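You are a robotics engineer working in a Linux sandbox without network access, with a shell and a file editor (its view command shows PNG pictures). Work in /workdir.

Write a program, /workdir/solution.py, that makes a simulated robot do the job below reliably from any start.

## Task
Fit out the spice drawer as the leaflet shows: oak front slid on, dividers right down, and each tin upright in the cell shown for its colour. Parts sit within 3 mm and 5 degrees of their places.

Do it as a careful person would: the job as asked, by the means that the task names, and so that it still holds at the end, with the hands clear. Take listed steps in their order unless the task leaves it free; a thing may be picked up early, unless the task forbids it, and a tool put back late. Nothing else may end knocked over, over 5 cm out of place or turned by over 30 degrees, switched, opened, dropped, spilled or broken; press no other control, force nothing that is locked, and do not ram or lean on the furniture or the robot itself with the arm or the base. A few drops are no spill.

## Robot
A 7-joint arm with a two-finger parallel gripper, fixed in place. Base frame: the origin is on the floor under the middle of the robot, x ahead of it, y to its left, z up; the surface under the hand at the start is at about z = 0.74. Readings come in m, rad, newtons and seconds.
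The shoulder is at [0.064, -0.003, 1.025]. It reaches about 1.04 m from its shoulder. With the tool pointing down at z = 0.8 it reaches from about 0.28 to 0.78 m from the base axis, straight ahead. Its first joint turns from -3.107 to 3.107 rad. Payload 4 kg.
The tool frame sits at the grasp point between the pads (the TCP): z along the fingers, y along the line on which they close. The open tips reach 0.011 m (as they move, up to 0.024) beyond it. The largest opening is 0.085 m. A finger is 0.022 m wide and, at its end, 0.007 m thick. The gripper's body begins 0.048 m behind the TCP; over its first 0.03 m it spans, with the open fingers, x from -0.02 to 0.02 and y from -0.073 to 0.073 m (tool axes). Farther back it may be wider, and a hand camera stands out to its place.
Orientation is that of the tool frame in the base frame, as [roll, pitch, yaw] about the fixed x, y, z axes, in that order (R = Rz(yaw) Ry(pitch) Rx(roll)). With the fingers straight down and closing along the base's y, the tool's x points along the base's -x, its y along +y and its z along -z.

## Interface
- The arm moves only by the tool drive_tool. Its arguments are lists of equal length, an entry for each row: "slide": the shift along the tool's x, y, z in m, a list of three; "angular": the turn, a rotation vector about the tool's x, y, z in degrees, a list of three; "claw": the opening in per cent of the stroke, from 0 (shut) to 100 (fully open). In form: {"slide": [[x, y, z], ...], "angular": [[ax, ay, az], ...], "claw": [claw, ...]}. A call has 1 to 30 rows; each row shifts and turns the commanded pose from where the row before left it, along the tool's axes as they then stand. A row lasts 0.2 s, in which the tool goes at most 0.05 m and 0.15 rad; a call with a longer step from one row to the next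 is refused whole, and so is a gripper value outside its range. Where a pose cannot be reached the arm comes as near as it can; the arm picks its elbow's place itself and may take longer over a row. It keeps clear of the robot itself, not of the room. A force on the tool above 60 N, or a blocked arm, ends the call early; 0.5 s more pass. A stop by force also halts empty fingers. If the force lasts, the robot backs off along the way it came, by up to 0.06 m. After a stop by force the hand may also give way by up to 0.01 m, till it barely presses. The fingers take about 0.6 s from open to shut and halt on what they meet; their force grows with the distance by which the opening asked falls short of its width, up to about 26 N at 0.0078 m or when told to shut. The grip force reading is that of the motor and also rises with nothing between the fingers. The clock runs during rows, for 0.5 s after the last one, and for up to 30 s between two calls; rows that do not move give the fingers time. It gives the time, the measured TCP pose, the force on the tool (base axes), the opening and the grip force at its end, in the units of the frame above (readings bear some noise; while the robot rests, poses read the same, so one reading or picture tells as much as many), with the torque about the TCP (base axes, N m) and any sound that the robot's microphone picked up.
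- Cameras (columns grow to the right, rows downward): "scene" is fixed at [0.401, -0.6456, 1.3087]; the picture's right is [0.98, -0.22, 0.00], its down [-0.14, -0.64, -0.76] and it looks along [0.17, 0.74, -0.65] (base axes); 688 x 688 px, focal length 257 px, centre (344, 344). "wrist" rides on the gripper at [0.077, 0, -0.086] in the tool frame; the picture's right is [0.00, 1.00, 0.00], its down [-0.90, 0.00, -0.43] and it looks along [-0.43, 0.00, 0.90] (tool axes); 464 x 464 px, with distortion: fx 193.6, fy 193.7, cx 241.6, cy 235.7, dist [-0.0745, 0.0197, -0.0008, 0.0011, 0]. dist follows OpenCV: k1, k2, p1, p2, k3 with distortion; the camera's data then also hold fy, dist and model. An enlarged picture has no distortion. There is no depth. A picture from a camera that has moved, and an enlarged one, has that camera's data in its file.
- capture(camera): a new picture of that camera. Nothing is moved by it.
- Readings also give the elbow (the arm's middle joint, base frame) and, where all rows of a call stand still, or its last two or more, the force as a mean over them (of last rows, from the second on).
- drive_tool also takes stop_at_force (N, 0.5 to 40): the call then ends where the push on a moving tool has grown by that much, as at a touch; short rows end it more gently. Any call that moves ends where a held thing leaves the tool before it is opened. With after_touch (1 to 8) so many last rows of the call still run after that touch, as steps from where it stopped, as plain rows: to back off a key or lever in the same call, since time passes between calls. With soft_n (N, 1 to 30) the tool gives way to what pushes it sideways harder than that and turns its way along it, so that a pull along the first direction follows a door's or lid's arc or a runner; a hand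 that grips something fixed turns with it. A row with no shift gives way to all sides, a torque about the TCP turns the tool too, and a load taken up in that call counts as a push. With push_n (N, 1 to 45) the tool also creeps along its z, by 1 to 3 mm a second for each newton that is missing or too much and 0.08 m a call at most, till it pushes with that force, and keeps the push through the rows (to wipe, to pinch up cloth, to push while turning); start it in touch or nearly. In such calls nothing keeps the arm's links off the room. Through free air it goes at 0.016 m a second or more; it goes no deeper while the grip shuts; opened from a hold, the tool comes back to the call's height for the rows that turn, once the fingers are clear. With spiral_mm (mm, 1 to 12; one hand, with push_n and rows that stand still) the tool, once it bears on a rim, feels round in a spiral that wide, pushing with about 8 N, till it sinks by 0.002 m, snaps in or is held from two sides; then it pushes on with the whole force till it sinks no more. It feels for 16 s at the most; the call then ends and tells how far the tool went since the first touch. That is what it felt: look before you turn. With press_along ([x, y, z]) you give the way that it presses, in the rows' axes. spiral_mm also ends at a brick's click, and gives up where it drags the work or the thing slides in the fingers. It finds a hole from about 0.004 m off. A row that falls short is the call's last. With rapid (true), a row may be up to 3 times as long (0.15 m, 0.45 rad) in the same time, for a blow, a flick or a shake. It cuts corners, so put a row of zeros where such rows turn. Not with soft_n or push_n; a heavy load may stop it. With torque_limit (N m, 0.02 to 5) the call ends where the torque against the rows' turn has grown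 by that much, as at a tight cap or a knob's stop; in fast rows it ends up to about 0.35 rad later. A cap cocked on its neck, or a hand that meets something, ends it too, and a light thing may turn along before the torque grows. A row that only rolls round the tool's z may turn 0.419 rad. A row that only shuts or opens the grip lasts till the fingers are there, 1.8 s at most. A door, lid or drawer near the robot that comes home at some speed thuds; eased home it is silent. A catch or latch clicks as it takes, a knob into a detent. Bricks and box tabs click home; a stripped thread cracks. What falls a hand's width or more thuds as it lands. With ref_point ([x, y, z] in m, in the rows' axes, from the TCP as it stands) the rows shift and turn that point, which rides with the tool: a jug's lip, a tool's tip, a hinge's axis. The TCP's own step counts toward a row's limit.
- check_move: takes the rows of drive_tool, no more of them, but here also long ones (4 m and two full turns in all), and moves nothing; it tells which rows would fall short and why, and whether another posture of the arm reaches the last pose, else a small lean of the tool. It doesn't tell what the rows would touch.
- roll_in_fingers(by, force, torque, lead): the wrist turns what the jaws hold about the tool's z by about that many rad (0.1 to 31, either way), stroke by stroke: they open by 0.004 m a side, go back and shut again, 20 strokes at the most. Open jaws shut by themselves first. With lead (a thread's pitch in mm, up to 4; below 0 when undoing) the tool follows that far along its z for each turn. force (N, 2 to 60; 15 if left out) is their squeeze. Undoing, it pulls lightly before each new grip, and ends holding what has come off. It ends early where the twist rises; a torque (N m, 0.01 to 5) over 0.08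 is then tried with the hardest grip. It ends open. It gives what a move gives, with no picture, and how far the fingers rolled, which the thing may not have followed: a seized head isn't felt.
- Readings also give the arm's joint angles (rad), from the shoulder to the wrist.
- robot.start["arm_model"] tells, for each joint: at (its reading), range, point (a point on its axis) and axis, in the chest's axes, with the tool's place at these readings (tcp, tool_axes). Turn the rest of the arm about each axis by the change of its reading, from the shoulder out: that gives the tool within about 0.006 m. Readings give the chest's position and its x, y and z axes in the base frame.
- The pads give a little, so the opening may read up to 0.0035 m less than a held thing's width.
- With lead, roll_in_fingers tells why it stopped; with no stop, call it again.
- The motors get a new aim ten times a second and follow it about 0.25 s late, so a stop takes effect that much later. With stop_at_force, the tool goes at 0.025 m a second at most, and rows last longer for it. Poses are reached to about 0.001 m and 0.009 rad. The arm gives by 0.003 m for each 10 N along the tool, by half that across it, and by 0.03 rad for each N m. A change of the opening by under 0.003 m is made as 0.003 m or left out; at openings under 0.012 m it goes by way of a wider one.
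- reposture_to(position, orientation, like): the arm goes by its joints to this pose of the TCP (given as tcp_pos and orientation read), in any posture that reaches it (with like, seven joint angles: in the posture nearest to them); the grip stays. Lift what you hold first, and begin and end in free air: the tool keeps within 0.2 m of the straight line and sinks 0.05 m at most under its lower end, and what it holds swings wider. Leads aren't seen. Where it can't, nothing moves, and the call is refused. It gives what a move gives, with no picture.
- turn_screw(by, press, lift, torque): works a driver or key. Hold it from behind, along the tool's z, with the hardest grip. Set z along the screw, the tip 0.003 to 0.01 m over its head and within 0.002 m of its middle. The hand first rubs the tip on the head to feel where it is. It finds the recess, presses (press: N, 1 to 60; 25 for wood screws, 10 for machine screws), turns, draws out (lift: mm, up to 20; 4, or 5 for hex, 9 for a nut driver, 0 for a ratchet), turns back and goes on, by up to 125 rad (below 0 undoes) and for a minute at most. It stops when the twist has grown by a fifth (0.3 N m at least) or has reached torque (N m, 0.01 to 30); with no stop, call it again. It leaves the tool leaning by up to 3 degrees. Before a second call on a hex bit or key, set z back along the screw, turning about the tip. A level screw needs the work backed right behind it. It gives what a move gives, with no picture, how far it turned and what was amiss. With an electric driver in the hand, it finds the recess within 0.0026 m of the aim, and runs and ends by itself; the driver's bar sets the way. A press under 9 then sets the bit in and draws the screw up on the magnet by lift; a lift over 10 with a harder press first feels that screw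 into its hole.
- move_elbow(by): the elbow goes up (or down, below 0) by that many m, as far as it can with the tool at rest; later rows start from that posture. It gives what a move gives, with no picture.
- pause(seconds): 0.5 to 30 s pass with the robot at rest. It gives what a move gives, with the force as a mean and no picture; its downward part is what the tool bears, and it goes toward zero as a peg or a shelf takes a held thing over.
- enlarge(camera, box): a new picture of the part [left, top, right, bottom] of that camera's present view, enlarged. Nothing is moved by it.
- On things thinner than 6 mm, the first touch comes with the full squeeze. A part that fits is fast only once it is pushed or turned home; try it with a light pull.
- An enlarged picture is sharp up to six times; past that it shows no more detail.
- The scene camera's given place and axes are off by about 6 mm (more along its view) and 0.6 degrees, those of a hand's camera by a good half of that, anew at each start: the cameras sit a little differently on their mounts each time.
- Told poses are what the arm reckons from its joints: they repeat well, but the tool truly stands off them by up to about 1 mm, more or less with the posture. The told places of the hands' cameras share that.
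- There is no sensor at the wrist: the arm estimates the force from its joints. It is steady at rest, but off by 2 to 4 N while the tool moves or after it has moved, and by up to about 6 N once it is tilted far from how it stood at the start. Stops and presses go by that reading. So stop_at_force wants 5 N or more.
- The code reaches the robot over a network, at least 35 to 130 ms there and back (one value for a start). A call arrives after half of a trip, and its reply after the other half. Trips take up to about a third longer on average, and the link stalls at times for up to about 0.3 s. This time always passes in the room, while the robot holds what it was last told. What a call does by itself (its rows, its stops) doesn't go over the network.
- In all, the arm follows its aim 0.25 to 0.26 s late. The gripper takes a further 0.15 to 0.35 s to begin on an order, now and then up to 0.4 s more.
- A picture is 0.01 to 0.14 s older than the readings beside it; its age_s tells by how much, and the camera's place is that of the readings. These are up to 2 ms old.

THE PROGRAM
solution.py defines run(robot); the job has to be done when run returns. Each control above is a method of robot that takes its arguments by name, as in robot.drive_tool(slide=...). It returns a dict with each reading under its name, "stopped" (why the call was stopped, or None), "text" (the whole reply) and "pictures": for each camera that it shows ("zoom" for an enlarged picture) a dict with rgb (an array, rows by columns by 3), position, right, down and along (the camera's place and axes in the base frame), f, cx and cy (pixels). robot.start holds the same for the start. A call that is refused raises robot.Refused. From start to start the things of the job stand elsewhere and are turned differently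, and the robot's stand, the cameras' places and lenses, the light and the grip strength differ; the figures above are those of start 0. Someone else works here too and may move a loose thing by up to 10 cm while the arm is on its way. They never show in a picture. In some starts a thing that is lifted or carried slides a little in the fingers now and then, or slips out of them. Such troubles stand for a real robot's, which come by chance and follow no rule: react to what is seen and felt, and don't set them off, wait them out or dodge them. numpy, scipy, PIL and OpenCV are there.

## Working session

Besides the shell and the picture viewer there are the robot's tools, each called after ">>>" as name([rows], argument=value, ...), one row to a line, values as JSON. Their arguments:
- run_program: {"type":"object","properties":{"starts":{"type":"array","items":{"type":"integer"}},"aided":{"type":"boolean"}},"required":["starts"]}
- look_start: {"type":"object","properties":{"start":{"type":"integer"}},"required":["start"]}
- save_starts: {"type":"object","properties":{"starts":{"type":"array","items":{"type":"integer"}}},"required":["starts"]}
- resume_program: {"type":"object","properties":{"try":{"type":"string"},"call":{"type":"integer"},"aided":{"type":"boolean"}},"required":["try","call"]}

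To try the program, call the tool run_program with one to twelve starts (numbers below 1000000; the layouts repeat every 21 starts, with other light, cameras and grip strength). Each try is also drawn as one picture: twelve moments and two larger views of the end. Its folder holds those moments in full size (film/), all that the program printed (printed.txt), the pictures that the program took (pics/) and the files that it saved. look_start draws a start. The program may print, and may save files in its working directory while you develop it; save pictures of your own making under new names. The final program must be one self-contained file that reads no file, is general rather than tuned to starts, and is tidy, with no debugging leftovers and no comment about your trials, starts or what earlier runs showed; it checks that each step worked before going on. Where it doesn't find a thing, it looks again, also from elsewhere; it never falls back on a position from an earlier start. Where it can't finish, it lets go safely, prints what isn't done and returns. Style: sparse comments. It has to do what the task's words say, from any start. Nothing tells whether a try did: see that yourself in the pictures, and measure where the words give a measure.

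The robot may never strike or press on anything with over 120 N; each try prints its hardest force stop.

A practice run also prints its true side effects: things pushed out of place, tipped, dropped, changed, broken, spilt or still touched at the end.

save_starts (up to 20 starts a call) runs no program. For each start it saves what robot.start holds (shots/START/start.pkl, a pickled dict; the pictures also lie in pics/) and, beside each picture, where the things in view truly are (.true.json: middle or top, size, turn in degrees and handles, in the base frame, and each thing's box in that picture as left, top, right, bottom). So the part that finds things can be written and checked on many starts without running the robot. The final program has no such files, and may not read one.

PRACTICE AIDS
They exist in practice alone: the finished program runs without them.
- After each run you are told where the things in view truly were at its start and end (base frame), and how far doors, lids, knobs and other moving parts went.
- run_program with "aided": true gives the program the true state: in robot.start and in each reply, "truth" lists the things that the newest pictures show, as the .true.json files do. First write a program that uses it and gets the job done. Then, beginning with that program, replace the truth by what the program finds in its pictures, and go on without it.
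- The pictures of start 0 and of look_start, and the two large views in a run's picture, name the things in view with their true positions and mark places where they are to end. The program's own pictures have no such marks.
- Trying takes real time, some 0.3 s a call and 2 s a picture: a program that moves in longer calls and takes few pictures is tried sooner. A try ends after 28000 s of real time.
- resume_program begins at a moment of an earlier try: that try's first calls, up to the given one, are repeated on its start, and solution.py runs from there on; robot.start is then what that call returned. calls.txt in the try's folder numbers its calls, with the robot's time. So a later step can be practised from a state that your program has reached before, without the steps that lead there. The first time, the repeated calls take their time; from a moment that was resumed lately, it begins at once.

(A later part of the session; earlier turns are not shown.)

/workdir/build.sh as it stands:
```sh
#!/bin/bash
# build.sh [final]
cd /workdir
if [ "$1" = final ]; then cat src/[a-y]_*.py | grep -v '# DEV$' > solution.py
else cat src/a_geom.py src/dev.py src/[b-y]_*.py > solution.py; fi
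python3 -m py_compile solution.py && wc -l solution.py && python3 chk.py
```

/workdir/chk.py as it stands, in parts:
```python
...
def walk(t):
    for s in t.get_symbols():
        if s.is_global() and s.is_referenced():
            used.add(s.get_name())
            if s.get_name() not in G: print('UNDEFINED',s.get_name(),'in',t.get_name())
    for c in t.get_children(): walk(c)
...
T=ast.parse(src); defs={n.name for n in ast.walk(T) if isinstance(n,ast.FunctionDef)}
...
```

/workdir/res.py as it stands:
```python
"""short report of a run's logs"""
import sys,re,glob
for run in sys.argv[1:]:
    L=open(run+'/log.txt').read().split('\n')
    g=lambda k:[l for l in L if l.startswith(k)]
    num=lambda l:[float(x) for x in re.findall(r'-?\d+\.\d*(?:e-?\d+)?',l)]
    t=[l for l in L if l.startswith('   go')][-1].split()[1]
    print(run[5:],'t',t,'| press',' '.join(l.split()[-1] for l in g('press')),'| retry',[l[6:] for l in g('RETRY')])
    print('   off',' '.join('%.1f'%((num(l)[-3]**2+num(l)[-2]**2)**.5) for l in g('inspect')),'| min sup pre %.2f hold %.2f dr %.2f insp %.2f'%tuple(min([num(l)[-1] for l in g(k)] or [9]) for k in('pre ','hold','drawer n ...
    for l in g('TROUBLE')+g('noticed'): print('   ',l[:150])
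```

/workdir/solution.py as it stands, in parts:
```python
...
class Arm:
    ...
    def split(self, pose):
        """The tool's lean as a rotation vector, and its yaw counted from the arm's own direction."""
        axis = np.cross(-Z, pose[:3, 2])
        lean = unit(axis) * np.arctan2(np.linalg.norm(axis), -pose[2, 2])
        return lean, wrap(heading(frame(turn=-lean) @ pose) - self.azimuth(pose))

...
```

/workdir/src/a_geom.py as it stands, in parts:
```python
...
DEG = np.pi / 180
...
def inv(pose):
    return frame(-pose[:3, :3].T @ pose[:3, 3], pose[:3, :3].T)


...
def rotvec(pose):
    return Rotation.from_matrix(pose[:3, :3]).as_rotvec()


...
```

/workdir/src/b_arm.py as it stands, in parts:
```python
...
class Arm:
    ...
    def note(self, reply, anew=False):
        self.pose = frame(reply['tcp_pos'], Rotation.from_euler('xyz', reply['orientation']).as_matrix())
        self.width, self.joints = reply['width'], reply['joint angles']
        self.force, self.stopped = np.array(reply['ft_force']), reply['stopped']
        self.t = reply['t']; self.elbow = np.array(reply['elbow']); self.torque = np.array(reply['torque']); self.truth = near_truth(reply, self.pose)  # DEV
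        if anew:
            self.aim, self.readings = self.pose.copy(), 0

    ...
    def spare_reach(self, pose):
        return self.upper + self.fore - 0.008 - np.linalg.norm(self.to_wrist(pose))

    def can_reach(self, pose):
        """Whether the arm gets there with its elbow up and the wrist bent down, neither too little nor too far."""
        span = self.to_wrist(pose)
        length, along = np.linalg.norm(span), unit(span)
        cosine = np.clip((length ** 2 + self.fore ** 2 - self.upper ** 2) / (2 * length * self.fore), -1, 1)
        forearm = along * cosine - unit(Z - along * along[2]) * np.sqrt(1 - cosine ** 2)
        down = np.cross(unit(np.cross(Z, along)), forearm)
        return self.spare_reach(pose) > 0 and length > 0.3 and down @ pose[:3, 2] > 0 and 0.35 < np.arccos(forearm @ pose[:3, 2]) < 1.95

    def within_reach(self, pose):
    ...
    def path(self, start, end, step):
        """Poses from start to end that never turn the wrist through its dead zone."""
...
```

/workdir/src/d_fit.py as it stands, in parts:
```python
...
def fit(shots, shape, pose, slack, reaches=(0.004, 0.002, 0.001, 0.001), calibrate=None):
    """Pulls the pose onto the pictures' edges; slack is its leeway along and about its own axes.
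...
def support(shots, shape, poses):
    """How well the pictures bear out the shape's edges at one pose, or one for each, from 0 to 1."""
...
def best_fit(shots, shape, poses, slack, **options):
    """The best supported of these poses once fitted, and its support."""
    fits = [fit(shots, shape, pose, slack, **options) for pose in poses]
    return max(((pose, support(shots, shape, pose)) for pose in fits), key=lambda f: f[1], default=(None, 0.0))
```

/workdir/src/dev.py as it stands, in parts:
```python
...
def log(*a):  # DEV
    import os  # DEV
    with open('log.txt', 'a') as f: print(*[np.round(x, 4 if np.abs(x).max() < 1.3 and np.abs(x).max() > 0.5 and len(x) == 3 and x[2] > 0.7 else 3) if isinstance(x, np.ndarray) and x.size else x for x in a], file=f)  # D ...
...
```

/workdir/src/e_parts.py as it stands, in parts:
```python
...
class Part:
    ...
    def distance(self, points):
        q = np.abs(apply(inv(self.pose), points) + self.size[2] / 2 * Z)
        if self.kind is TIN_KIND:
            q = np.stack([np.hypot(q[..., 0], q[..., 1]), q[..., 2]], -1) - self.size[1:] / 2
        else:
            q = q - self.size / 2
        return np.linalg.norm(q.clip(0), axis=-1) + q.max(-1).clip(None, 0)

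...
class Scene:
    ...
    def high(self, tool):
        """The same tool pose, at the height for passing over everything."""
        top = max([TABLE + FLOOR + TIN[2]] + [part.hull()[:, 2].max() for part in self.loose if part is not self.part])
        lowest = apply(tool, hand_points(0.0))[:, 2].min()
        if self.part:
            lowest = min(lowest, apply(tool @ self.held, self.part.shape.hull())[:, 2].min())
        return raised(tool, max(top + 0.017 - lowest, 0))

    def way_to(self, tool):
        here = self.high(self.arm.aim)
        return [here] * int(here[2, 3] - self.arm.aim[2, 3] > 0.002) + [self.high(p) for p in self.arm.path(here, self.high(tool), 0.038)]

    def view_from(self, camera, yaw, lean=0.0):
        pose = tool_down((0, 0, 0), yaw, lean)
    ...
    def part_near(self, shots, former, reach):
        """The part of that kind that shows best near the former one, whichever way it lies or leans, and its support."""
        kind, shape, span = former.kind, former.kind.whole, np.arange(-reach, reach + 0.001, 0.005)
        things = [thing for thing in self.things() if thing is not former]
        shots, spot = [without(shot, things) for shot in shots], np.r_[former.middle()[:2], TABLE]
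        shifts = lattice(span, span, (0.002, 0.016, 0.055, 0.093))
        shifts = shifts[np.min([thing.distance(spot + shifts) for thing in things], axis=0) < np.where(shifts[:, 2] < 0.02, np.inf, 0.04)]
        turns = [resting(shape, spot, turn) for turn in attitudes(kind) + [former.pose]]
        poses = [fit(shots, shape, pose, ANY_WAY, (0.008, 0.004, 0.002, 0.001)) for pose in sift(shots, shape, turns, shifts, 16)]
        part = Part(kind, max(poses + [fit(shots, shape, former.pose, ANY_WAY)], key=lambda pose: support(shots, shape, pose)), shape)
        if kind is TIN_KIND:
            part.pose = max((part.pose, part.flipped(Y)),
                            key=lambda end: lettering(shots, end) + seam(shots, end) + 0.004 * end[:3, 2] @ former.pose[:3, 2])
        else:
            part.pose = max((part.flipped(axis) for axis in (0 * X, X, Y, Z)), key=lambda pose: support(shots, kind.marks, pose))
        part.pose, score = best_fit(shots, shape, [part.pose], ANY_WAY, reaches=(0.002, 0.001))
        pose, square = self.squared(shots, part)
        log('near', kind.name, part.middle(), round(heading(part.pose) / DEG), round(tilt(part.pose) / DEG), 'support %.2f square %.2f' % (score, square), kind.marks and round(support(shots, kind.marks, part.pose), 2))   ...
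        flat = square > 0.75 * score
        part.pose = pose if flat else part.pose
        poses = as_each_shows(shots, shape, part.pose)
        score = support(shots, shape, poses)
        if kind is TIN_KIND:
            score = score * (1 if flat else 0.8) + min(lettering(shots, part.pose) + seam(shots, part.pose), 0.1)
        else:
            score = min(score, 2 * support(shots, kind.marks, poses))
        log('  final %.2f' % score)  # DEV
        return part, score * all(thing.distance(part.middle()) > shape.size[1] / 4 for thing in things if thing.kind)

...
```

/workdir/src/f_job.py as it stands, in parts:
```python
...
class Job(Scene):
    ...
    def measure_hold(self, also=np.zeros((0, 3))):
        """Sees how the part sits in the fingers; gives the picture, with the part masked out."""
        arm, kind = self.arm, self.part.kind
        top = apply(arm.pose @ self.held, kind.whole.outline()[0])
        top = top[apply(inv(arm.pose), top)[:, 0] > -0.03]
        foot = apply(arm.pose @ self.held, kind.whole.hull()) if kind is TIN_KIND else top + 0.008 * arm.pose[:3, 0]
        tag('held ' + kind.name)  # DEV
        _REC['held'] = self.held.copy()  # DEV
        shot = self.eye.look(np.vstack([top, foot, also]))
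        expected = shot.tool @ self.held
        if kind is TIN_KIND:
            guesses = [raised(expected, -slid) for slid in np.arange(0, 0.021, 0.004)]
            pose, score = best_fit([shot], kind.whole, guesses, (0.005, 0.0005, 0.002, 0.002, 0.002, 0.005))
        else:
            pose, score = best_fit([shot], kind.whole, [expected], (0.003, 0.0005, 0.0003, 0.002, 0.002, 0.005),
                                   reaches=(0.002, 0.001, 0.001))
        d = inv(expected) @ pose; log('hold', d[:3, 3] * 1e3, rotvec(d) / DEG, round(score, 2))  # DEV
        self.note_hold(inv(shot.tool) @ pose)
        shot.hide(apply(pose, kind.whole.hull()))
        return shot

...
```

>>> run_program(starts=[76,77,78,79,80,81,82,84,85,87])

```text
start 76: the program ran to its end; ended at 642 s after 368 calls; force stops 0; side effects: none; picture: runs/037_start76/film.png
truly, at the start (base frame, m): oak drawer front middle [0.755, -0.444, 0.786], turned -16.0 degrees; long divider middle [0.756, -0.095, 0.767], turned -87.0 degrees; short divider middle [0.684, -0.175, 0.767], turned -87.0 degrees; short divider middle [0.676, -0.023, 0.767], turned -87.0 degrees; short divider middle [0.721, -0.173, 0.767], turned -87.0 degrees; short divider middle [0.714, -0.021, 0.767], turned -87.0 degrees; cinnamon tin middle [0.506, 0.075, 0.782], turned -97.0 degrees; paprika tin middle [0.417, 0.066, 0.782], turned -77.0 degrees; turmeric tin middle [0.509, -0.525, 0.782], turned -104.0 degrees; thyme tin middle [0.688, 0.085, 0.782], turned -73.0 degrees; cloves tin middle [0.508, 0.153, 0.782], turned -48.0 degrees; ginger tin middle [0.652, -0.386, 0.782], turned -136.0 degrees; poppy seeds tin middle [0.723, 0.183, 0.782], turned -123.0 degrees; mace tin middle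 [0.611, 0.075, 0.782], turned -86.0 degrees; nutmeg tin middle [0.646, -0.517, 0.782], turned -106.0 degrees; juniper tin middle [0.426, -0.43, 0.782], turned -20.0 degrees
truly, at the end (base frame, m): oak drawer front middle [0.573, -0.325, 0.787], turned -91.0 degrees; long divider middle [0.575, -0.159, 0.769], turned 89.0 degrees; short divider middle [0.575, -0.189, 0.769], turned 179.0 degrees; short divider middle [0.574, -0.249, 0.769], turned 179.0 degrees; short divider middle [0.576, -0.129, 0.769], turned 179.0 degrees; short divider middle [0.577, -0.069, 0.769], turned 179.0 degrees; cinnamon tin middle [0.61, -0.039, 0.789], turned 178.0 degrees; paprika tin middle [0.609, -0.099, 0.789], turned -133.0 degrees; turmeric tin middle [0.607, -0.16, 0.789], turned -100.0 degrees; thyme tin middle [0.605, -0.22, 0.789], turned -126.0 degrees; cloves tin middle [0.604, -0.28, 0.789], turned -113.0 degrees; ginger tin middle [0.548, -0.039, 0.789], turned -134.0 degrees; poppy seeds tin middle [0.547, -0.097, 0.789], turned 176.0 degrees; mace tin middle [0.547, -0.158, 0.789], turned -139.0 degrees; nutmeg tin middle [0.546, -0.218, 0.789], turned -110.0 degrees; juniper tin middle [0.545, -0.278, 0.789], turned -17.0 degrees
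The drawer is fitted out.

start 77: the program ran to its end; ended at 681 s after 375 calls; force stops 0; side effects: none; picture: runs/037_start77/film.png
truly, at the start (base frame, m): oak drawer front middle [0.757, -0.281, 0.786], turned -3.0 degrees; long divider middle [0.768, -0.033, 0.767], turned -85.0 degrees; short divider middle [0.699, -0.115, 0.767], turned -85.0 degrees; short divider middle [0.686, 0.036, 0.767], turned -85.0 degrees; short divider middle [0.737, -0.112, 0.767], turned -85.0 degrees; short divider middle [0.724, 0.039, 0.767], turned -85.0 degrees; cinnamon tin middle [0.541, 0.189, 0.782], turned -108.0 degrees; paprika tin middle [0.394, 0.081, 0.782], turned -70.0 degrees; turmeric tin middle [0.527, -0.413, 0.782], turned -56.0 degrees; thyme tin middle [0.748, 0.188, 0.782], turned -64.0 degrees; cloves tin middle [0.562, 0.294, 0.782], turned -93.0 degrees; ginger tin middle [0.694, -0.265, 0.782], turned -100.0 degrees; poppy seeds tin middle [0.719, 0.304, 0.782], turned -86.0 degrees; mace tin middle [0.657, 0.177, 0.782], turned -110.0 degrees; nutmeg tin middle [0.695, -0.343, 0.782], turned -94.0 degrees; juniper tin middle [0.59, -0.287, 0.782], turned -81.0 degrees
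truly, at the end (base frame, m): oak drawer front middle [0.57, -0.224, 0.787], turned -90.0 degrees; long divider middle [0.571, -0.057, 0.769], turned 90.0 degrees; short divider middle [0.571, -0.146, 0.769], turned 180.0 degrees; short divider middle [0.572, -0.027, 0.769], turned 179.0 degrees; short divider middle [0.571, -0.086, 0.769], turned 180.0 degrees; short divider middle [0.572, 0.033, 0.769], turned 180.0 degrees; cinnamon tin middle [0.603, 0.064, 0.789], turned -88.0 degrees; paprika tin middle [0.602, 0.004, 0.789], turned -39.0 degrees; turmeric tin middle [0.602, -0.057, 0.789], turned -60.0 degrees; thyme tin middle [0.602, -0.118, 0.789], turned -125.0 degrees; cloves tin middle [0.601, -0.177, 0.789], turned -169.0 degrees; ginger tin middle [0.541, 0.062, 0.789], turned -18.0 degrees; poppy seeds tin middle [0.541, 0.004, 0.789], turned -68.0 degrees; mace tin middle [0.541, -0.057, 0.789], turned -172.0 degrees; nutmeg tin middle [0.541, -0.116, 0.789], turned -111.0 degrees; juniper tin middle [0.541, -0.176, 0.789], turned -54.0 degrees
The drawer is fitted out.

start 78: the program ran to its end; ended at 640 s after 368 calls; force stops 0; side effects: none; picture: runs/037_start78/film.png
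truly, at the start (base frame, m): oak drawer front middle [0.747, -0.422, 0.786], turned -8.0 degrees; long divider middle [0.754, -0.177, 0.767], turned -84.0 degrees; short divider middle [0.686, -0.26, 0.767], turned -84.0 degrees; short divider middle [0.671, -0.109, 0.767], turned -84.0 degrees; short divider middle [0.724, -0.256, 0.767], turned -84.0 degrees; short divider middle [0.708, -0.105, 0.767], turned -84.0 degrees; cinnamon tin middle [0.626, 0.149, 0.782], turned -103.0 degrees; paprika tin middle [0.436, 0.009, 0.782], turned -111.0 degrees; turmeric tin middle [0.505, -0.549, 0.782], turned -101.0 degrees; thyme tin middle [0.72, 0.02, 0.782], turned -81.0 degrees; cloves tin middle [0.546, 0.017, 0.782], turned -56.0 degrees; ginger tin middle [0.619, -0.46, 0.782], turned -145.0 degrees; poppy seeds tin middle [0.719, 0.113, 0.782], turned -132.0 degrees; mace tin middle [0.643, 0.029, 0.782], turned -70.0 degrees; nutmeg tin middle [0.66, -0.555, 0.782], turned -81.0 degrees; juniper tin middle [0.452, -0.473, 0.782], turned -82.0 degrees
truly, at the end (base frame, m): oak drawer front middle [0.57, -0.374, 0.787], turned -90.0 degrees; long divider middle [0.571, -0.207, 0.769], turned 90.0 degrees; short divider middle [0.571, -0.117, 0.769], turned 180.0 degrees; short divider middle [0.571, -0.297, 0.769], turned 180.0 degrees; short divider middle [0.571, -0.237, 0.769], turned 180.0 degrees; short divider middle [0.571, -0.177, 0.769], turned 180.0 degrees; cinnamon tin middle [0.603, -0.087, 0.789], turned -162.0 degrees; paprika tin middle [0.602, -0.147, 0.789], turned -158.0 degrees; turmeric tin middle [0.602, -0.207, 0.789], turned -95.0 degrees; thyme tin middle [0.6, -0.267, 0.789], turned -128.0 degrees; cloves tin middle [0.601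, -0.326, 0.789], turned -104.0 degrees; ginger tin middle [0.542, -0.088, 0.789], turned -150.0 degrees; poppy seeds tin middle [0.542, -0.147, 0.789], turned 173.0 degrees; mace tin middle [0.541, -0.206, 0.789], turned -118.0 degrees; nutmeg tin middle [0.54, -0.266, 0.789], turned -84.0 degrees; juniper tin middle [0.542, -0.327, 0.789], turned -77.0 degrees
The drawer is fitted out.

start 79: the program ran to its end; ended at 642 s after 367 calls; force stops 0; side effects: none; picture: runs/037_start79/film.png
truly, at the start (base frame, m): oak drawer front middle [0.738, -0.427, 0.786], turned 29.0 degrees; long divider middle [0.769, -0.154, 0.767], turned -83.0 degrees; short divider middle [0.703, -0.239, 0.767], turned -83.0 degrees; short divider middle [0.684, -0.089, 0.767], turned -83.0 degrees; short divider middle [0.741, -0.235, 0.767], turned -83.0 degrees; short divider middle [0.722, -0.084, 0.767], turned -83.0 degrees; cinnamon tin middle [0.614, 0.117, 0.782], turned -103.0 degrees; paprika tin middle [0.469, 0.026, 0.782], turned -105.0 degrees; turmeric tin middle [0.466, -0.557, 0.782], turned -118.0 degrees; thyme tin middle [0.686, 0.025, 0.782], turned -82.0 degrees; cloves tin middle [0.472, 0.103, 0.782], turned -63.0 degrees; ginger tin middle [0.637, -0.445, 0.782], turned -127.0 degrees; poppy seeds tin middle [0.714, 0.111, 0.782], turned -103.0 degrees; mace tin middle [0.611, -0.009, 0.782], turned -88.0 degrees; nutmeg tin middle [0.546, -0.577, 0.782], turned 175.0 degrees; juniper tin middle [0.514, -0.436, 0.782], turned -17.0 degrees
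truly, at the end (base frame, m): oak drawer front middle [0.566, -0.374, 0.787], turned -90.0 degrees; long divider middle [0.565, -0.208, 0.769], turned 90.0 degrees; short divider middle [0.565, -0.237, 0.769], turned -180.0 degrees; short divider middle [0.565, -0.118, 0.769], turned -180.0 degrees; short divider middle [0.565, -0.297, 0.769], turned -180.0 degrees; short divider middle [0.565, -0.177, 0.769], turned -180.0 degrees; cinnamon tin middle [0.594, -0.087, 0.789], turned -159.0 degrees; paprika tin middle [0.594, -0.147, 0.789], turned -108.0 degrees; turmeric tin middle [0.595, -0.208, 0.789], turned -108.0 degrees; thyme tin middle [0.595, -0.267, 0.789], turned -129.0 degrees; cloves tin middle [0.595, -0.326, 0.789], turned -122.0 degrees; ginger tin middle [0.535, -0.089, 0.789], turned -119.0 degrees; poppy seeds tin middle [0.535, -0.148, 0.789], turned -157.0 degrees; mace tin middle [0.535, -0.207, 0.789], turned 168.0 degrees; nutmeg tin middle [0.535, -0.267, 0.789], turned -180.0 degrees; juniper tin middle [0.534, -0.327, 0.789], turned -2.0 degrees
The drawer is fitted out.

start 80: the program ran to its end; ended at 668 s after 368 calls; force stops 0; side effects: none; picture: runs/037_start80/film.png
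truly, at the start (base frame, m): oak drawer front middle [0.788, -0.27, 0.786], turned 13.0 degrees; long divider middle [0.748, 0.019, 0.767], turned -87.0 degrees; short divider middle [0.676, -0.061, 0.767], turned -87.0 degrees; short divider middle [0.668, 0.091, 0.767], turned -87.0 degrees; short divider middle [0.714, -0.059, 0.767], turned -87.0 degrees; short divider middle [0.706, 0.093, 0.767], turned -87.0 degrees; cinnamon tin middle [0.611, 0.341, 0.782], turned -94.0 degrees; paprika tin middle [0.432, 0.162, 0.782], turned -107.0 degrees; turmeric tin middle [0.524, -0.385, 0.782], turned -91.0 degrees; thyme tin middle [0.674, 0.239, 0.782], turned -85.0 degrees; cloves tin middle [0.447, 0.283, 0.782], turned -65.0 degrees; ginger tin middle [0.695, -0.244, 0.782], turned -114.0 degrees; poppy seeds tin middle [0.717, 0.319, 0.782], turned -141.0 degrees; mace tin middle [0.608, 0.235, 0.782], turned -90.0 degrees; nutmeg tin middle [0.679, -0.328, 0.782], turned -101.0 degrees; juniper tin middle [0.606, -0.249, 0.782], turned -44.0 degrees
truly, at the end (base frame, m): oak drawer front middle [0.567, -0.179, 0.787], turned -90.0 degrees; long divider middle [0.568, -0.012, 0.769], turned 90.0 degrees; short divider middle [0.567, -0.042, 0.769], turned 180.0 degrees; short divider middle [0.567, -0.102, 0.769], turned 180.0 degrees; short divider middle [0.568, 0.018, 0.769], turned 179.0 degrees; short divider middle [0.568, 0.078, 0.769], turned 180.0 degrees; cinnamon tin middle [0.598, 0.107, 0.789], turned -81.0 degrees; paprika tin middle [0.598, 0.047, 0.789], turned -85.0 degrees; turmeric tin middle [0.597, -0.013, 0.789], turned -96.0 degrees; thyme tin middle [0.597, -0.072, 0.789], turned -151.0 degrees; cloves tin middle [0.597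, -0.133, 0.789], turned -146.0 degrees; ginger tin middle [0.538, 0.108, 0.789], turned -48.0 degrees; poppy seeds tin middle [0.538, 0.048, 0.789], turned -122.0 degrees; mace tin middle [0.537, -0.012, 0.789], turned -158.0 degrees; nutmeg tin middle [0.537, -0.072, 0.789], turned -119.0 degrees; juniper tin middle [0.538, -0.133, 0.789], turned -50.0 degrees
The drawer is fitted out.

start 81: the program ran to its end; ended at 658 s after 368 calls; force stops 0; side effects: none; picture: runs/037_start81/film.png
truly, at the start (base frame, m): oak drawer front middle [0.764, -0.351, 0.786], turned -11.0 degrees; long divider middle [0.787, -0.088, 0.767], turned -96.0 degrees; short divider middle [0.703, -0.156, 0.767], turned -96.0 degrees; short divider middle [0.719, -0.005, 0.767], turned -96.0 degrees; short divider middle [0.741, -0.16, 0.767], turned -96.0 degrees; short divider middle [0.757, -0.008, 0.767], turned -96.0 degrees; cinnamon tin middle [0.62, 0.241, 0.782], turned -112.0 degrees; paprika tin middle [0.521, 0.114, 0.782], turned -87.0 degrees; turmeric tin middle [0.53, -0.419, 0.782], turned -95.0 degrees; thyme tin middle [0.687, 0.159, 0.782], turned -76.0 degrees; cloves tin middle [0.47, 0.229, 0.782], turned -85.0 degrees; ginger tin middle [0.666, -0.355, 0.782], turned -50.0 degrees; poppy seeds tin middle [0.756, 0.249, 0.782], turned 3.0 degrees; mace tin middle [0.61, 0.104, 0.782], turned -93.0 degrees; nutmeg tin middle [0.55, -0.332, 0.782], turned -54.0 degrees; juniper tin middle [0.422, -0.328, 0.782], turned 141.0 degrees
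truly, at the end (base frame, m): oak drawer front middle [0.573, -0.277, 0.787], turned -90.0 degrees; long divider middle [0.574, -0.109, 0.769], turned 90.0 degrees; short divider middle [0.573, -0.139, 0.769], turned 180.0 degrees; short divider middle [0.574, -0.02, 0.769], turned 180.0 degrees; short divider middle [0.574, -0.199, 0.769], turned 180.0 degrees; short divider middle [0.574, -0.08, 0.769], turned 180.0 degrees; cinnamon tin middle [0.606, 0.011, 0.789], turned -90.0 degrees; paprika tin middle [0.605, -0.049, 0.789], turned -147.0 degrees; turmeric tin middle [0.604, -0.11, 0.789], turned -98.0 degrees; thyme tin middle [0.604, -0.17, 0.789], turned -136.0 degrees; cloves tin middle [0.603, -0.229, 0.789], turned -160.0 degrees; ginger tin middle [0.544, 0.012, 0.789], turned 25.0 degrees; poppy seeds tin middle [0.544, -0.05, 0.789], turned -62.0 degrees; mace tin middle [0.543, -0.109, 0.789], turned -179.0 degrees; nutmeg tin middle [0.543, -0.168, 0.789], turned -20.0 degrees; juniper tin middle [0.543, -0.23, 0.789], turned 138.0 degrees
The drawer is fitted out.

start 82: the program ran to its end; ended at 669 s after 367 calls; force stops 0; side effects: none; picture: runs/037_start82/film.png
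truly, at the start (base frame, m): oak drawer front middle [0.721, -0.31, 0.786], turned -9.0 degrees; long divider middle [0.763, 0.028, 0.767], turned -94.0 degrees; short divider middle [0.682, -0.043, 0.767], turned -94.0 degrees; short divider middle [0.693, 0.109, 0.767], turned -94.0 degrees; short divider middle [0.72, -0.045, 0.767], turned -94.0 degrees; short divider middle [0.73, 0.106, 0.767], turned -94.0 degrees; cinnamon tin middle [0.627, 0.338, 0.782], turned -125.0 degrees; paprika tin middle [0.481, 0.207, 0.782], turned -26.0 degrees; turmeric tin middle [0.415, -0.314, 0.782], turned -71.0 degrees; thyme tin middle [0.69, 0.233, 0.782], turned -84.0 degrees; cloves tin middle [0.473, 0.289, 0.782], turned -37.0 degrees; ginger tin middle [0.635, -0.238, 0.782], turned -109.0 degrees; poppy seeds tin middle [0.789, 0.223, 0.782], turned -93.0 degrees; mace tin middle [0.583, 0.236, 0.782], turned -81.0 degrees; nutmeg tin middle [0.577, -0.371, 0.782], turned -80.0 degrees; juniper tin middle [0.516, -0.239, 0.782], turned -54.0 degrees
truly, at the end (base frame, m): oak drawer front middle [0.57, -0.173, 0.787], turned -90.0 degrees; long divider middle [0.571, -0.006, 0.769], turned 90.0 degrees; short divider middle [0.57, -0.096, 0.769], turned 180.0 degrees; short divider middle [0.571, 0.084, 0.769], turned 180.0 degrees; short divider middle [0.571, -0.036, 0.769], turned 180.0 degrees; short divider middle [0.571, 0.024, 0.769], turned 180.0 degrees; cinnamon tin middle [0.602, 0.115, 0.789], turned -111.0 degrees; paprika tin middle [0.602, 0.055, 0.789], turned -22.0 degrees; turmeric tin middle [0.601, -0.006, 0.789], turned -75.0 degrees; thyme tin middle [0.601, -0.066, 0.789], turned -149.0 degrees; cloves tin middle [0.601, -0.125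, 0.789], turned -117.0 degrees; ginger tin middle [0.542, 0.115, 0.789], turned -12.0 degrees; poppy seeds tin middle [0.541, 0.055, 0.789], turned -65.0 degrees; mace tin middle [0.54, -0.005, 0.789], turned -151.0 degrees; nutmeg tin middle [0.54, -0.065, 0.789], turned -90.0 degrees; juniper tin middle [0.541, -0.126, 0.789], turned -41.0 degrees
The drawer is fitted out.

start 84: the program ran to its end; ended at 659 s after 367 calls; force stops 0; side effects: none; picture: runs/037_start84/film.png
truly, at the start (base frame, m): oak drawer front middle [0.751, -0.314, 0.786], turned 14.0 degrees; long divider middle [0.785, -0.006, 0.767], turned -85.0 degrees; short divider middle [0.715, -0.088, 0.767], turned -85.0 degrees; short divider middle [0.703, 0.063, 0.767], turned -85.0 degrees; short divider middle [0.753, -0.085, 0.767], turned -85.0 degrees; short divider middle [0.741, 0.066, 0.767], turned -85.0 degrees; cinnamon tin middle [0.505, 0.166, 0.782], turned -154.0 degrees; paprika tin middle [0.388, 0.165, 0.782], turned 8.0 degrees; turmeric tin middle [0.42, -0.275, 0.782], turned -114.0 degrees; thyme tin middle [0.71, 0.175, 0.782], turned -78.0 degrees; cloves tin middle [0.566, 0.255, 0.782], turned 50.0 degrees; ginger tin middle [0.635, -0.302, 0.782], turned 130.0 degrees; poppy seeds tin middle [0.746, 0.271, 0.782], turned -94.0 degrees; mace tin middle [0.594, 0.148, 0.782], turned -100.0 degrees; nutmeg tin middle [0.597, -0.395, 0.782], turned -82.0 degrees; juniper tin middle [0.528, -0.283, 0.782], turned -68.0 degrees
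truly, at the end (base frame, m): oak drawer front middle [0.569, -0.227, 0.787], turned -90.0 degrees; long divider middle [0.569, -0.06, 0.769], turned 90.0 degrees; short divider middle [0.569, -0.15, 0.769], turned -180.0 degrees; short divider middle [0.569, 0.03, 0.769], turned 180.0 degrees; short divider middle [0.569, -0.091, 0.769], turned 180.0 degrees; short divider middle [0.569, -0.03, 0.769], turned 180.0 degrees; cinnamon tin middle [0.599, 0.059, 0.789], turned -129.0 degrees; paprika tin middle [0.599, 0.001, 0.789], turned 27.0 degrees; turmeric tin middle [0.599, -0.061, 0.789], turned -122.0 degrees; thyme tin middle [0.599, -0.12, 0.789], turned -138.0 degrees; cloves tin middle [0.599, -0.18, 0.789], turned -21.0 degrees; ginger tin middle [0.539, 0.059, 0.789], turned -158.0 degrees; poppy seeds tin middle [0.539, 0.0, 0.789], turned -71.0 degrees; mace tin middle [0.537, -0.06, 0.789], turned 170.0 degrees; nutmeg tin middle [0.538, -0.12, 0.789], turned -90.0 degrees; juniper tin middle [0.539, -0.181, 0.789], turned -37.0 degrees
The drawer is fitted out.

start 85: the program ran to its end; ended at 658 s after 373 calls; force stops 0; side effects: none; picture: runs/037_start85/film.png
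truly, at the start (base frame, m): oak drawer front middle [0.721, -0.293, 0.786], turned -35.0 degrees; long divider middle [0.786, 0.022, 0.767], turned -95.0 degrees; short divider middle [0.703, -0.046, 0.767], turned -95.0 degrees; short divider middle [0.718, 0.105, 0.767], turned -95.0 degrees; short divider middle [0.741, -0.05, 0.767], turned -95.0 degrees; short divider middle [0.755, 0.102, 0.767], turned -95.0 degrees; cinnamon tin middle [0.639, 0.317, 0.782], turned -157.0 degrees; paprika tin middle [0.412, 0.111, 0.782], turned 94.0 degrees; turmeric tin middle [0.403, -0.364, 0.782], turned -152.0 degrees; thyme tin middle [0.698, 0.233, 0.782], turned -60.0 degrees; cloves tin middle [0.517, 0.221, 0.782], turned -60.0 degrees; ginger tin middle [0.703, -0.161, 0.782], turned -151.0 degrees; poppy seeds tin middle [0.768, 0.318, 0.782], turned -139.0 degrees; mace tin middle [0.613, 0.213, 0.782], turned -81.0 degrees; nutmeg tin middle [0.551, -0.28, 0.782], turned -40.0 degrees; juniper tin middle [0.44, -0.218, 0.782], turned -62.0 degrees
truly, at the end (base frame, m): oak drawer front middle [0.567, -0.176, 0.787], turned -90.0 degrees; long divider middle [0.568, -0.009, 0.769], turned 90.0 degrees; short divider middle [0.568, 0.021, 0.769], turned 180.0 degrees; short divider middle [0.568, -0.099, 0.769], turned 180.0 degrees; short divider middle [0.568, 0.081, 0.769], turned 180.0 degrees; short divider middle [0.568, -0.039, 0.769], turned 180.0 degrees; cinnamon tin middle [0.598, 0.11, 0.789], turned -141.0 degrees; paprika tin middle [0.598, 0.052, 0.789], turned 121.0 degrees; turmeric tin middle [0.598, -0.009, 0.789], turned -150.0 degrees; thyme tin middle [0.598, -0.069, 0.789], turned -126.0 degrees; cloves tin middle [0.598,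 -0.129, 0.789], turned -131.0 degrees; ginger tin middle [0.539, 0.111, 0.789], turned -92.0 degrees; poppy seeds tin middle [0.537, 0.051, 0.789], turned -118.0 degrees; mace tin middle [0.537, -0.009, 0.789], turned -147.0 degrees; nutmeg tin middle [0.537, -0.069, 0.789], turned -55.0 degrees; juniper tin middle [0.537, -0.129, 0.789], turned -93.0 degrees
The drawer is fitted out.

start 87: the program ran to its end; ended at 695 s after 397 calls; force stops 0; side effects: none; picture: runs/037_start87/film.png
truly, at the start (base frame, m): oak drawer front middle [0.753, -0.295, 0.786], turned 37.0 degrees; long divider middle [0.766, 0.046, 0.767], turned -94.0 degrees; short divider middle [0.685, -0.024, 0.767], turned -94.0 degrees; short divider middle [0.695, 0.127, 0.767], turned -94.0 degrees; short divider middle [0.723, -0.027, 0.767], turned -94.0 degrees; short divider middle [0.733, 0.125, 0.767], turned -94.0 degrees; cinnamon tin middle [0.608, 0.315, 0.782], turned -124.0 degrees; paprika tin middle [0.538, 0.208, 0.782], turned -90.0 degrees; turmeric tin middle [0.429, -0.255, 0.782], turned -84.0 degrees; thyme tin middle [0.702, 0.233, 0.782], turned -74.0 degrees; cloves tin middle [0.464, 0.339, 0.782], turned -37.0 degrees; ginger tin middle [0.615, -0.238, 0.782], turned -102.0 degrees; poppy seeds tin middle [0.683, 0.316, 0.782], turned -94.0 degrees; mace tin middle [0.624, 0.22, 0.782], turned -92.0 degrees; nutmeg tin middle [0.603, -0.365, 0.782], turned -94.0 degrees; juniper tin middle [0.509, -0.292, 0.782], turned -33.0 degrees
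truly, at the end (base frame, m): oak drawer front middle [0.569, -0.174, 0.787], turned -91.0 degrees; long divider middle [0.572, -0.007, 0.769], turned 89.0 degrees; short divider middle [0.573, 0.083, 0.769], turned 179.0 degrees; short divider middle [0.571, -0.038, 0.769], turned 179.0 degrees; short divider middle [0.573, 0.022, 0.769], turned 179.0 degrees; short divider middle [0.57, -0.097, 0.769], turned 179.0 degrees; cinnamon tin middle [0.604, 0.111, 0.789], turned -110.0 degrees; paprika tin middle [0.603, 0.052, 0.789], turned -84.0 degrees; turmeric tin middle [0.602, -0.007, 0.789], turned -5.0 degrees; thyme tin middle [0.601, -0.068, 0.789], turned -140.0 degrees; cloves tin middle [0.6, -0.128, 0.789], turned -129.0 degrees; ginger tin middle [0.543, 0.113, 0.789], turned 10.0 degrees; poppy seeds tin middle [0.543, 0.054, 0.789], turned -77.0 degrees; mace tin middle [0.542, -0.006, 0.789], turned -70.0 degrees; nutmeg tin middle [0.542, -0.069, 0.789], turned -106.0 degrees; juniper tin middle [0.54, -0.128, 0.789], turned -46.0 degrees
cloves tin: the tin is no longer where it was
The drawer is fitted out.
```

```bash
cd /workdir; python3 res.py runs/037_*; cat > meas3.py <<'E'
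import re,sys,numpy as np
E
cat chk.py
```

```text
037_start76 t 641.6 | press 0.0 0.4 0.1 0.2 0.2 0.1 | retry []
   off 0.3 0.3 2.3 1.8 0.9 1.3 1.3 1.4 1.1 0.7 0.6 1.4 0.9 0.8 0.5 1.4 1.4 1.5 1.0 1.0 0.5 1.4 0.9 0.7 0.8 1.2 | min sup pre 0.42 hold 0.19 dr 0.43 insp 0.42 margin 9.5 closer 0
037_start77 t 681.3 | press -0.4 0.1 0.1 0.1 0.2 -0.1 | retry []
   off 0.5 1.1 1.1 0.8 1.0 0.4 0.8 0.7 0.3 1.0 1.9 0.8 0.9 0.8 0.7 0.4 1.1 0.8 0.8 0.6 0.9 0.8 0.9 0.8 0.6 0.3 0.9 | min sup pre 0.57 hold 0.23 dr 0.40 insp 0.40 margin 4.0 closer 0
037_start78 t 639.6 | press 0.0 0.0 -0.1 0.1 0.1 0.0 | retry []
   off 0.4 0.8 1.0 0.8 0.2 0.1 1.0 0.7 0.4 0.7 1.4 0.7 0.9 0.3 0.6 1.5 0.7 0.6 0.4 1.0 1.2 0.9 0.8 0.4 0.6 1.4 | min sup pre 0.53 hold 0.40 dr 0.39 insp 0.44 margin 5.4 closer 0
037_start79 t 641.5 | press 0.1 0.5 0.1 0.3 0.4 0.1 | retry []
   off 0.8 1.4 1.0 0.7 0.4 0.5 0.3 0.4 0.4 0.3 1.5 1.2 0.7 0.3 0.2 0.9 0.3 0.4 1.0 0.4 1.6 1.6 0.3 0.4 0.3 1.0 | min sup pre 0.40 hold 0.16 dr 0.42 insp 0.46 margin 6.4 closer 0
037_start80 t 668.3 | press 0.0 0.2 0.1 0.0 0.2 0.1 | retry []
   off 1.5 0.2 0.2 0.4 0.3 0.4 0.7 0.6 0.6 0.2 0.2 0.7 0.6 0.6 0.3 1.0 0.7 1.0 0.7 1.2 0.5 0.6 0.5 0.5 0.2 0.8 | min sup pre 0.42 hold 0.16 dr 0.37 insp 0.41 margin 5.4 closer 0
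037_start81 t 658.2 | press -0.2 0.2 0.1 0.1 0.2 0.2 | retry []
   off 1.2 0.3 1.2 1.2 1.5 0.1 0.8 1.0 0.7 1.2 0.6 0.5 0.8 0.4 0.2 0.4 0.8 0.2 0.7 0.4 0.4 0.3 0.5 0.5 0.4 0.7 | min sup pre 0.60 hold 0.49 dr 0.42 insp 0.43 margin 4.4 closer 0
037_start82 t 668.7 | press -0.5 -0.4 -0.3 -0.3 -0.6 -0.4 | retry []
   off 0.3 0.6 0.7 0.4 0.2 0.1 1.2 1.5 0.5 0.6 0.9 1.0 0.8 0.1 0.3 1.3 1.2 1.3 0.4 0.7 0.7 0.3 0.5 0.1 0.3 1.0 | min sup pre 0.47 hold 0.27 dr 0.37 insp 0.39 margin 8.5 closer 0
037_start84 t 659.4 | press -0.4 -0.4 -0.1 -0.3 -0.1 -0.3 | retry []
   off 0.7 0.4 0.5 0.2 0.3 0.3 1.3 0.7 0.7 0.4 0.6 1.0 0.9 0.9 0.1 1.0 1.3 0.4 0.7 0.4 0.3 1.0 0.3 1.0 0.7 1.0 | min sup pre 0.43 hold 0.40 dr 0.41 insp 0.38 margin 3.8 closer 0
037_start85 t 657.9 | press -0.3 -0.1 0.1 0.1 -0.2 0.1 | retry []
   off 0.6 1.0 0.4 0.1 0.1 0.5 0.9 1.3 0.7 0.2 0.2 1.4 0.2 0.5 0.2 0.2 1.0 0.9 0.9 0.1 0.4 0.9 0.4 0.5 0.7 0.1 | min sup pre 0.42 hold 0.46 dr 0.41 insp 0.40 margin 7.1 closer 1
037_start87 t 694.6 | press -0.8 -0.4 -0.5 -0.4 -0.4 -0.7 | retry []
   off 1.3 2.1 1.5 1.4 1.1 0.6 2.2 1.0 0.1 0.6 0.3 0.6 0.2 0.7 0.8 1.4 0.6 1.0 0.7 0.4 0.2 1.2 0.7 1.1 0.7 1.4 0.3 | min sup pre 0.08 hold 0.22 dr 0.42 insp 0.36 margin 6.6 closer 0
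    TROUBLE 477.6 the tin is no longer where it was
import ast,builtins,symtable,re
src=open('solution.py').read(); top=symtable.symtable(src,'s','exec')
G={s.get_name() for s in top.get_symbols() if s.is_assigned() or s.is_imported() or s.is_namespace()}|set(dir(builtins))
used=set()
def walk(t):
    for s in t.get_symbols():
        if s.is_global() and s.is_referenced():
            used.add(s.get_name())
            if s.get_name() not in G: print('UNDEFINED',s.get_name(),'in',t.get_name())
    for c in t.get_children(): walk(c)
walk(top)
T=ast.parse(src); defs={n.name for n in ast.walk(T) if isinstance(n,ast.FunctionDef)}
stores={n.attr for n in ast.walk(T) if isinstance(n,ast.Attribute) and isinstance(n.ctx,ast.Store)}|{'part','held'}
loads={n.attr for n in ast.walk(T) if isinstance(n,ast.Attribute)}|{n.id for n in ast.walk(T) if isinstance(n,ast.Name) and isinstance(n.ctx,ast.Load)}
for n in ast.walk(T):
    if isinstance(n,ast.Attribute) and isinstance(n.value,ast.Name) and n.value.id in('self','arm') and n.attr not in defs|stores: print('NO ATTR',n.attr,n.lineno)
print('unused:',sorted(d for d in defs-loads if not d.startswith('__') and d!='run'))
```

View /workdir/runs/037_start87/film.png

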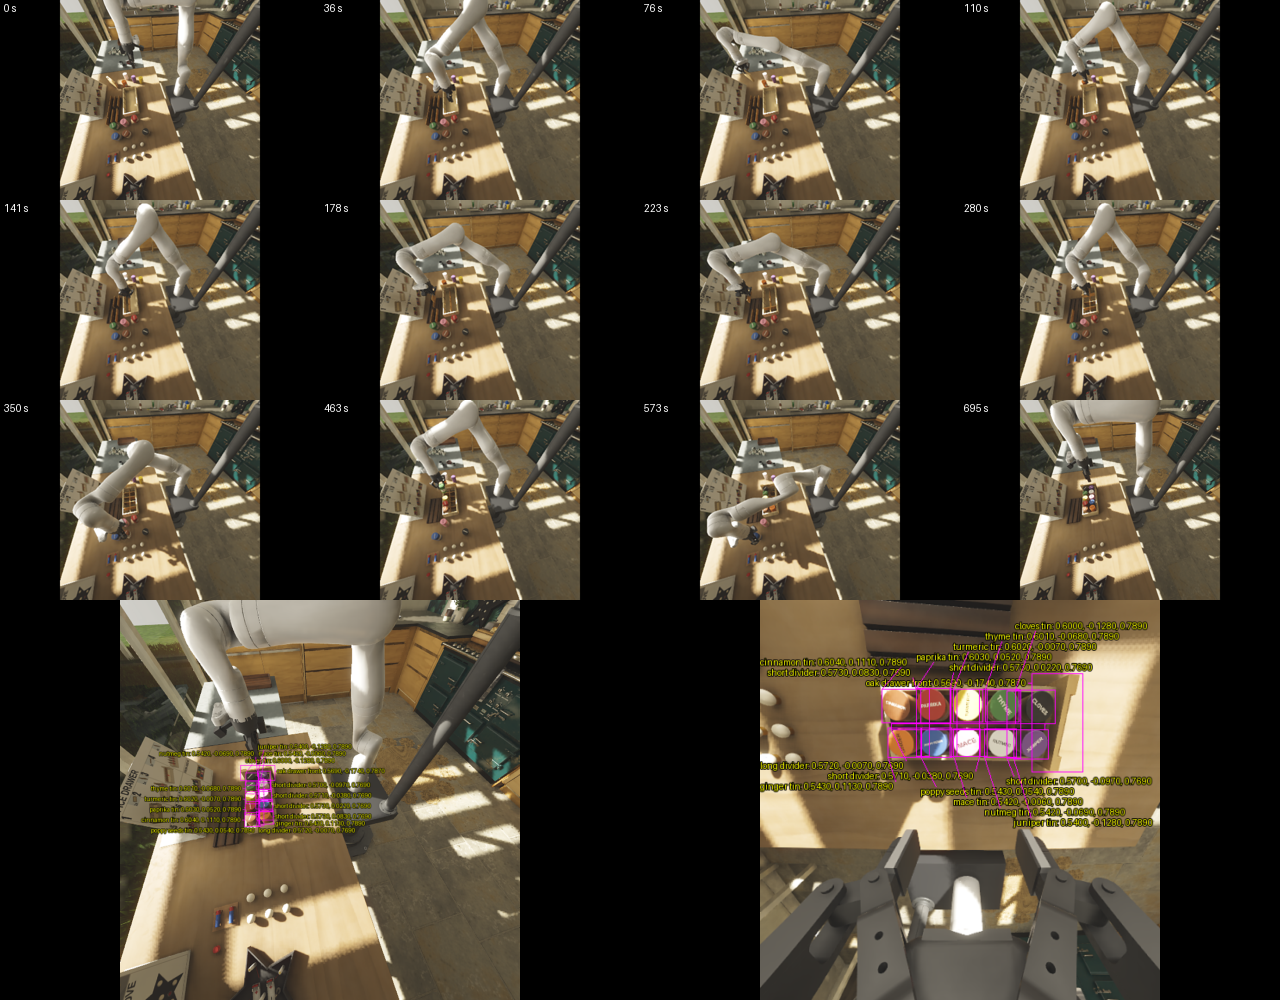

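```bash
cd /workdir && ./build.sh final && python3 - <<'E'
import ast
src=open('solution.py').read(); T=ast.parse(src)
for f in ast.walk(T):
    if isinstance(f,ast.FunctionDef):
        st={n.id for n in ast.walk(f) if isinstance(n,ast.Name) and isinstance(n.ctx,ast.Store)}|{a.arg for a in f.args.args}
        ld={n.id for n in ast.walk(f) if isinstance(n,ast.Name) and isinstance(n.ctx,ast.Load)}
        u=st-ld-{'_','self'}
        if u: print(f.name,f.lineno,u)
top={t.id for n in T.body if isinstance(n,ast.Assign) for x in n.targets for t in ast.walk(x) if isinstance(t,ast.Name)}
ld={n.id for n in ast.walk(T) if isinstance(n,ast.Name) and isinstance(n.ctx,ast.Load)}
print('unused globals',top-ld)
stores={n.attr for n in ast.walk(T) if isinstance(n,ast.Attribute) and isinstance(n.ctx,ast.Store)}
loads={n.attr for n in ast.walk(T) if isinstance(n,ast.Attribute) and isinstance(n.ctx,ast.Load)}
print('unused attrs',stores-loads)
print('long lines',sum(len(l)>130 for l in src.split('\n')),max(map(len,src.split('\n'))))
E
grep -n '#' solution.py; grep -n 'log(\|tag(\|record(\|open(\|pickle\|DEV' solution.py | grep -v 'np.log'; awk 'length>135 {print FILENAME": "FNR": "length}' solution.py
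```

```text
1572 solution.py
unused: []
sift 516 {'score'}
measure_hold 1275 {'score'}
unused globals set()
unused attrs {'force'}
long lines 10 138
18:# A part's frame lies in the middle of its top, z up, x along its length.
222:                # The robot rounds its rows, so each one makes up for what the last left over.
234:                # Each move lands a little off at random, so the mean of the readings tells the aim.
646:# Shapes as they show when stored, in full and when seated; the edges that tell which way round a board is;
647:# the top's height in store; the turns to search; the support in far views that needs no closer look.
664:# The leaflet's two rows, each from the rear to the front; a tin's colour in shade, daylight and sun.
679:# A part's place in the drawer, the height above it at which it enters, and the turns that fit as well.
927:            # A divider that has dropped may lean in its slot, or stand on the rack beside it.
1066:            # Spare rows stand for tins that were not found.
1079:# The tool's pose, the part's pose in the tool, the width held, the opening on the way in, and what is in the way.
1082:# Ways to put a part down, each with the number of grips that it then still needs to stand upright.
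1153:            # A board that is a little askew to the fingers turns to fit them.
1240:            # From over its middle, both ends of a board show as clean outlines.
1260:        # To catch a flat divider's edges, the fingertips have to scrape along what it lies on.
1338:        # Other work lies on the table behind the drawer, so only the stretch beside and before it is used.
1410:        # The front keeps off the drawer till it is past the rim.
1435:                # The fingers on a short divider have to stop above the long one.
1464:        # A divider's ends are out of sight in the grooves.
1547:            # Tins don't depend on each other, so one that fails for good is left out.
solution.py: 174: 136
solution.py: 847: 138
solution.py: 983: 138
```

```bash
cd /workdir && python3 - <<'E'
def sub(f,old,new):
    s=open(f).read(); assert s.count(old)==1,(f,old); open(f,'w').write(s.replace(old,new))
sub('src/b_arm.py',"""        self.width, self.joints = reply['width'], reply['joint angles']
        self.force, self.stopped = np.array(reply['ft_force']), reply['stopped']
        self.t = reply['t'];""","""        self.width, self.joints, self.stopped = reply['width'], reply['joint angles'], reply['stopped']
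        self.force = np.array(reply['ft_force']); self.t = reply['t'];""")
sub('src/b_arm.py',"""        return self.spare_reach(pose) > 0 and length > 0.3 and down @ pose[:3, 2] > 0 and 0.35 < np.arccos(forearm @ pose[:3, 2]) < 1.95
""","""        bend = np.arccos(forearm @ pose[:3, 2])
        return self.spare_reach(pose) > 0 and length > 0.3 and down @ pose[:3, 2] > 0 and 0.35 < bend < 1.95
""")
sub('src/e_parts.py',"""        here = self.high(self.arm.aim)
        return [here] * int(here[2, 3] - self.arm.aim[2, 3] > 0.002) + [self.high(p) for p in self.arm.path(here, self.high(tool), 0.038)]
""","""        here = self.high(self.arm.aim)
        rise = [here] if here[2, 3] - self.arm.aim[2, 3] > 0.002 else []
        return rise + [self.high(pose) for pose in self.arm.path(here, self.high(tool), 0.038)]
""")
sub('src/e_parts.py',"""        shifts = shifts[np.min([thing.distance(spot + shifts) for thing in things], axis=0) < np.where(shifts[:, 2] < 0.02, np.inf, 0.04)]
""","""        propped = np.min([thing.distance(spot + shifts) for thing in things], axis=0) < 0.04
        shifts = shifts[propped | (shifts[:, 2] < 0.02)]
""")
sub('src/f_job.py',"""            pose, score = best_fit([shot], kind.whole, guesses, (0.005, 0.0005, 0.002, 0.002, 0.002, 0.005))
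        else:
            pose, score = best_fit([shot], kind.whole, [expected], (0.003, 0.0005, 0.0003, 0.002, 0.002, 0.005),
                                   reaches=(0.002, 0.001, 0.001))
        d = inv(expected) @ pose; log('hold', d[:3, 3] * 1e3, rotvec(d) / DEG, round(score, 2))  # DEV
""","""            pose = best_fit([shot], kind.whole, guesses, (0.005, 0.0005, 0.002, 0.002, 0.002, 0.005))[0]
        else:
            pose = fit([shot], kind.whole, expected, (0.003, 0.0005, 0.0003, 0.002, 0.002, 0.005), (0.002, 0.001, 0.001))
        d = inv(expected) @ pose; log('hold', d[:3, 3] * 1e3, rotvec(d) / DEG, round(support([shot], kind.whole, pose), 2))  # DEV
""")
E
./build.sh && cp -r src src_bak7
```

```text
1628 solution.py
unused: []
```

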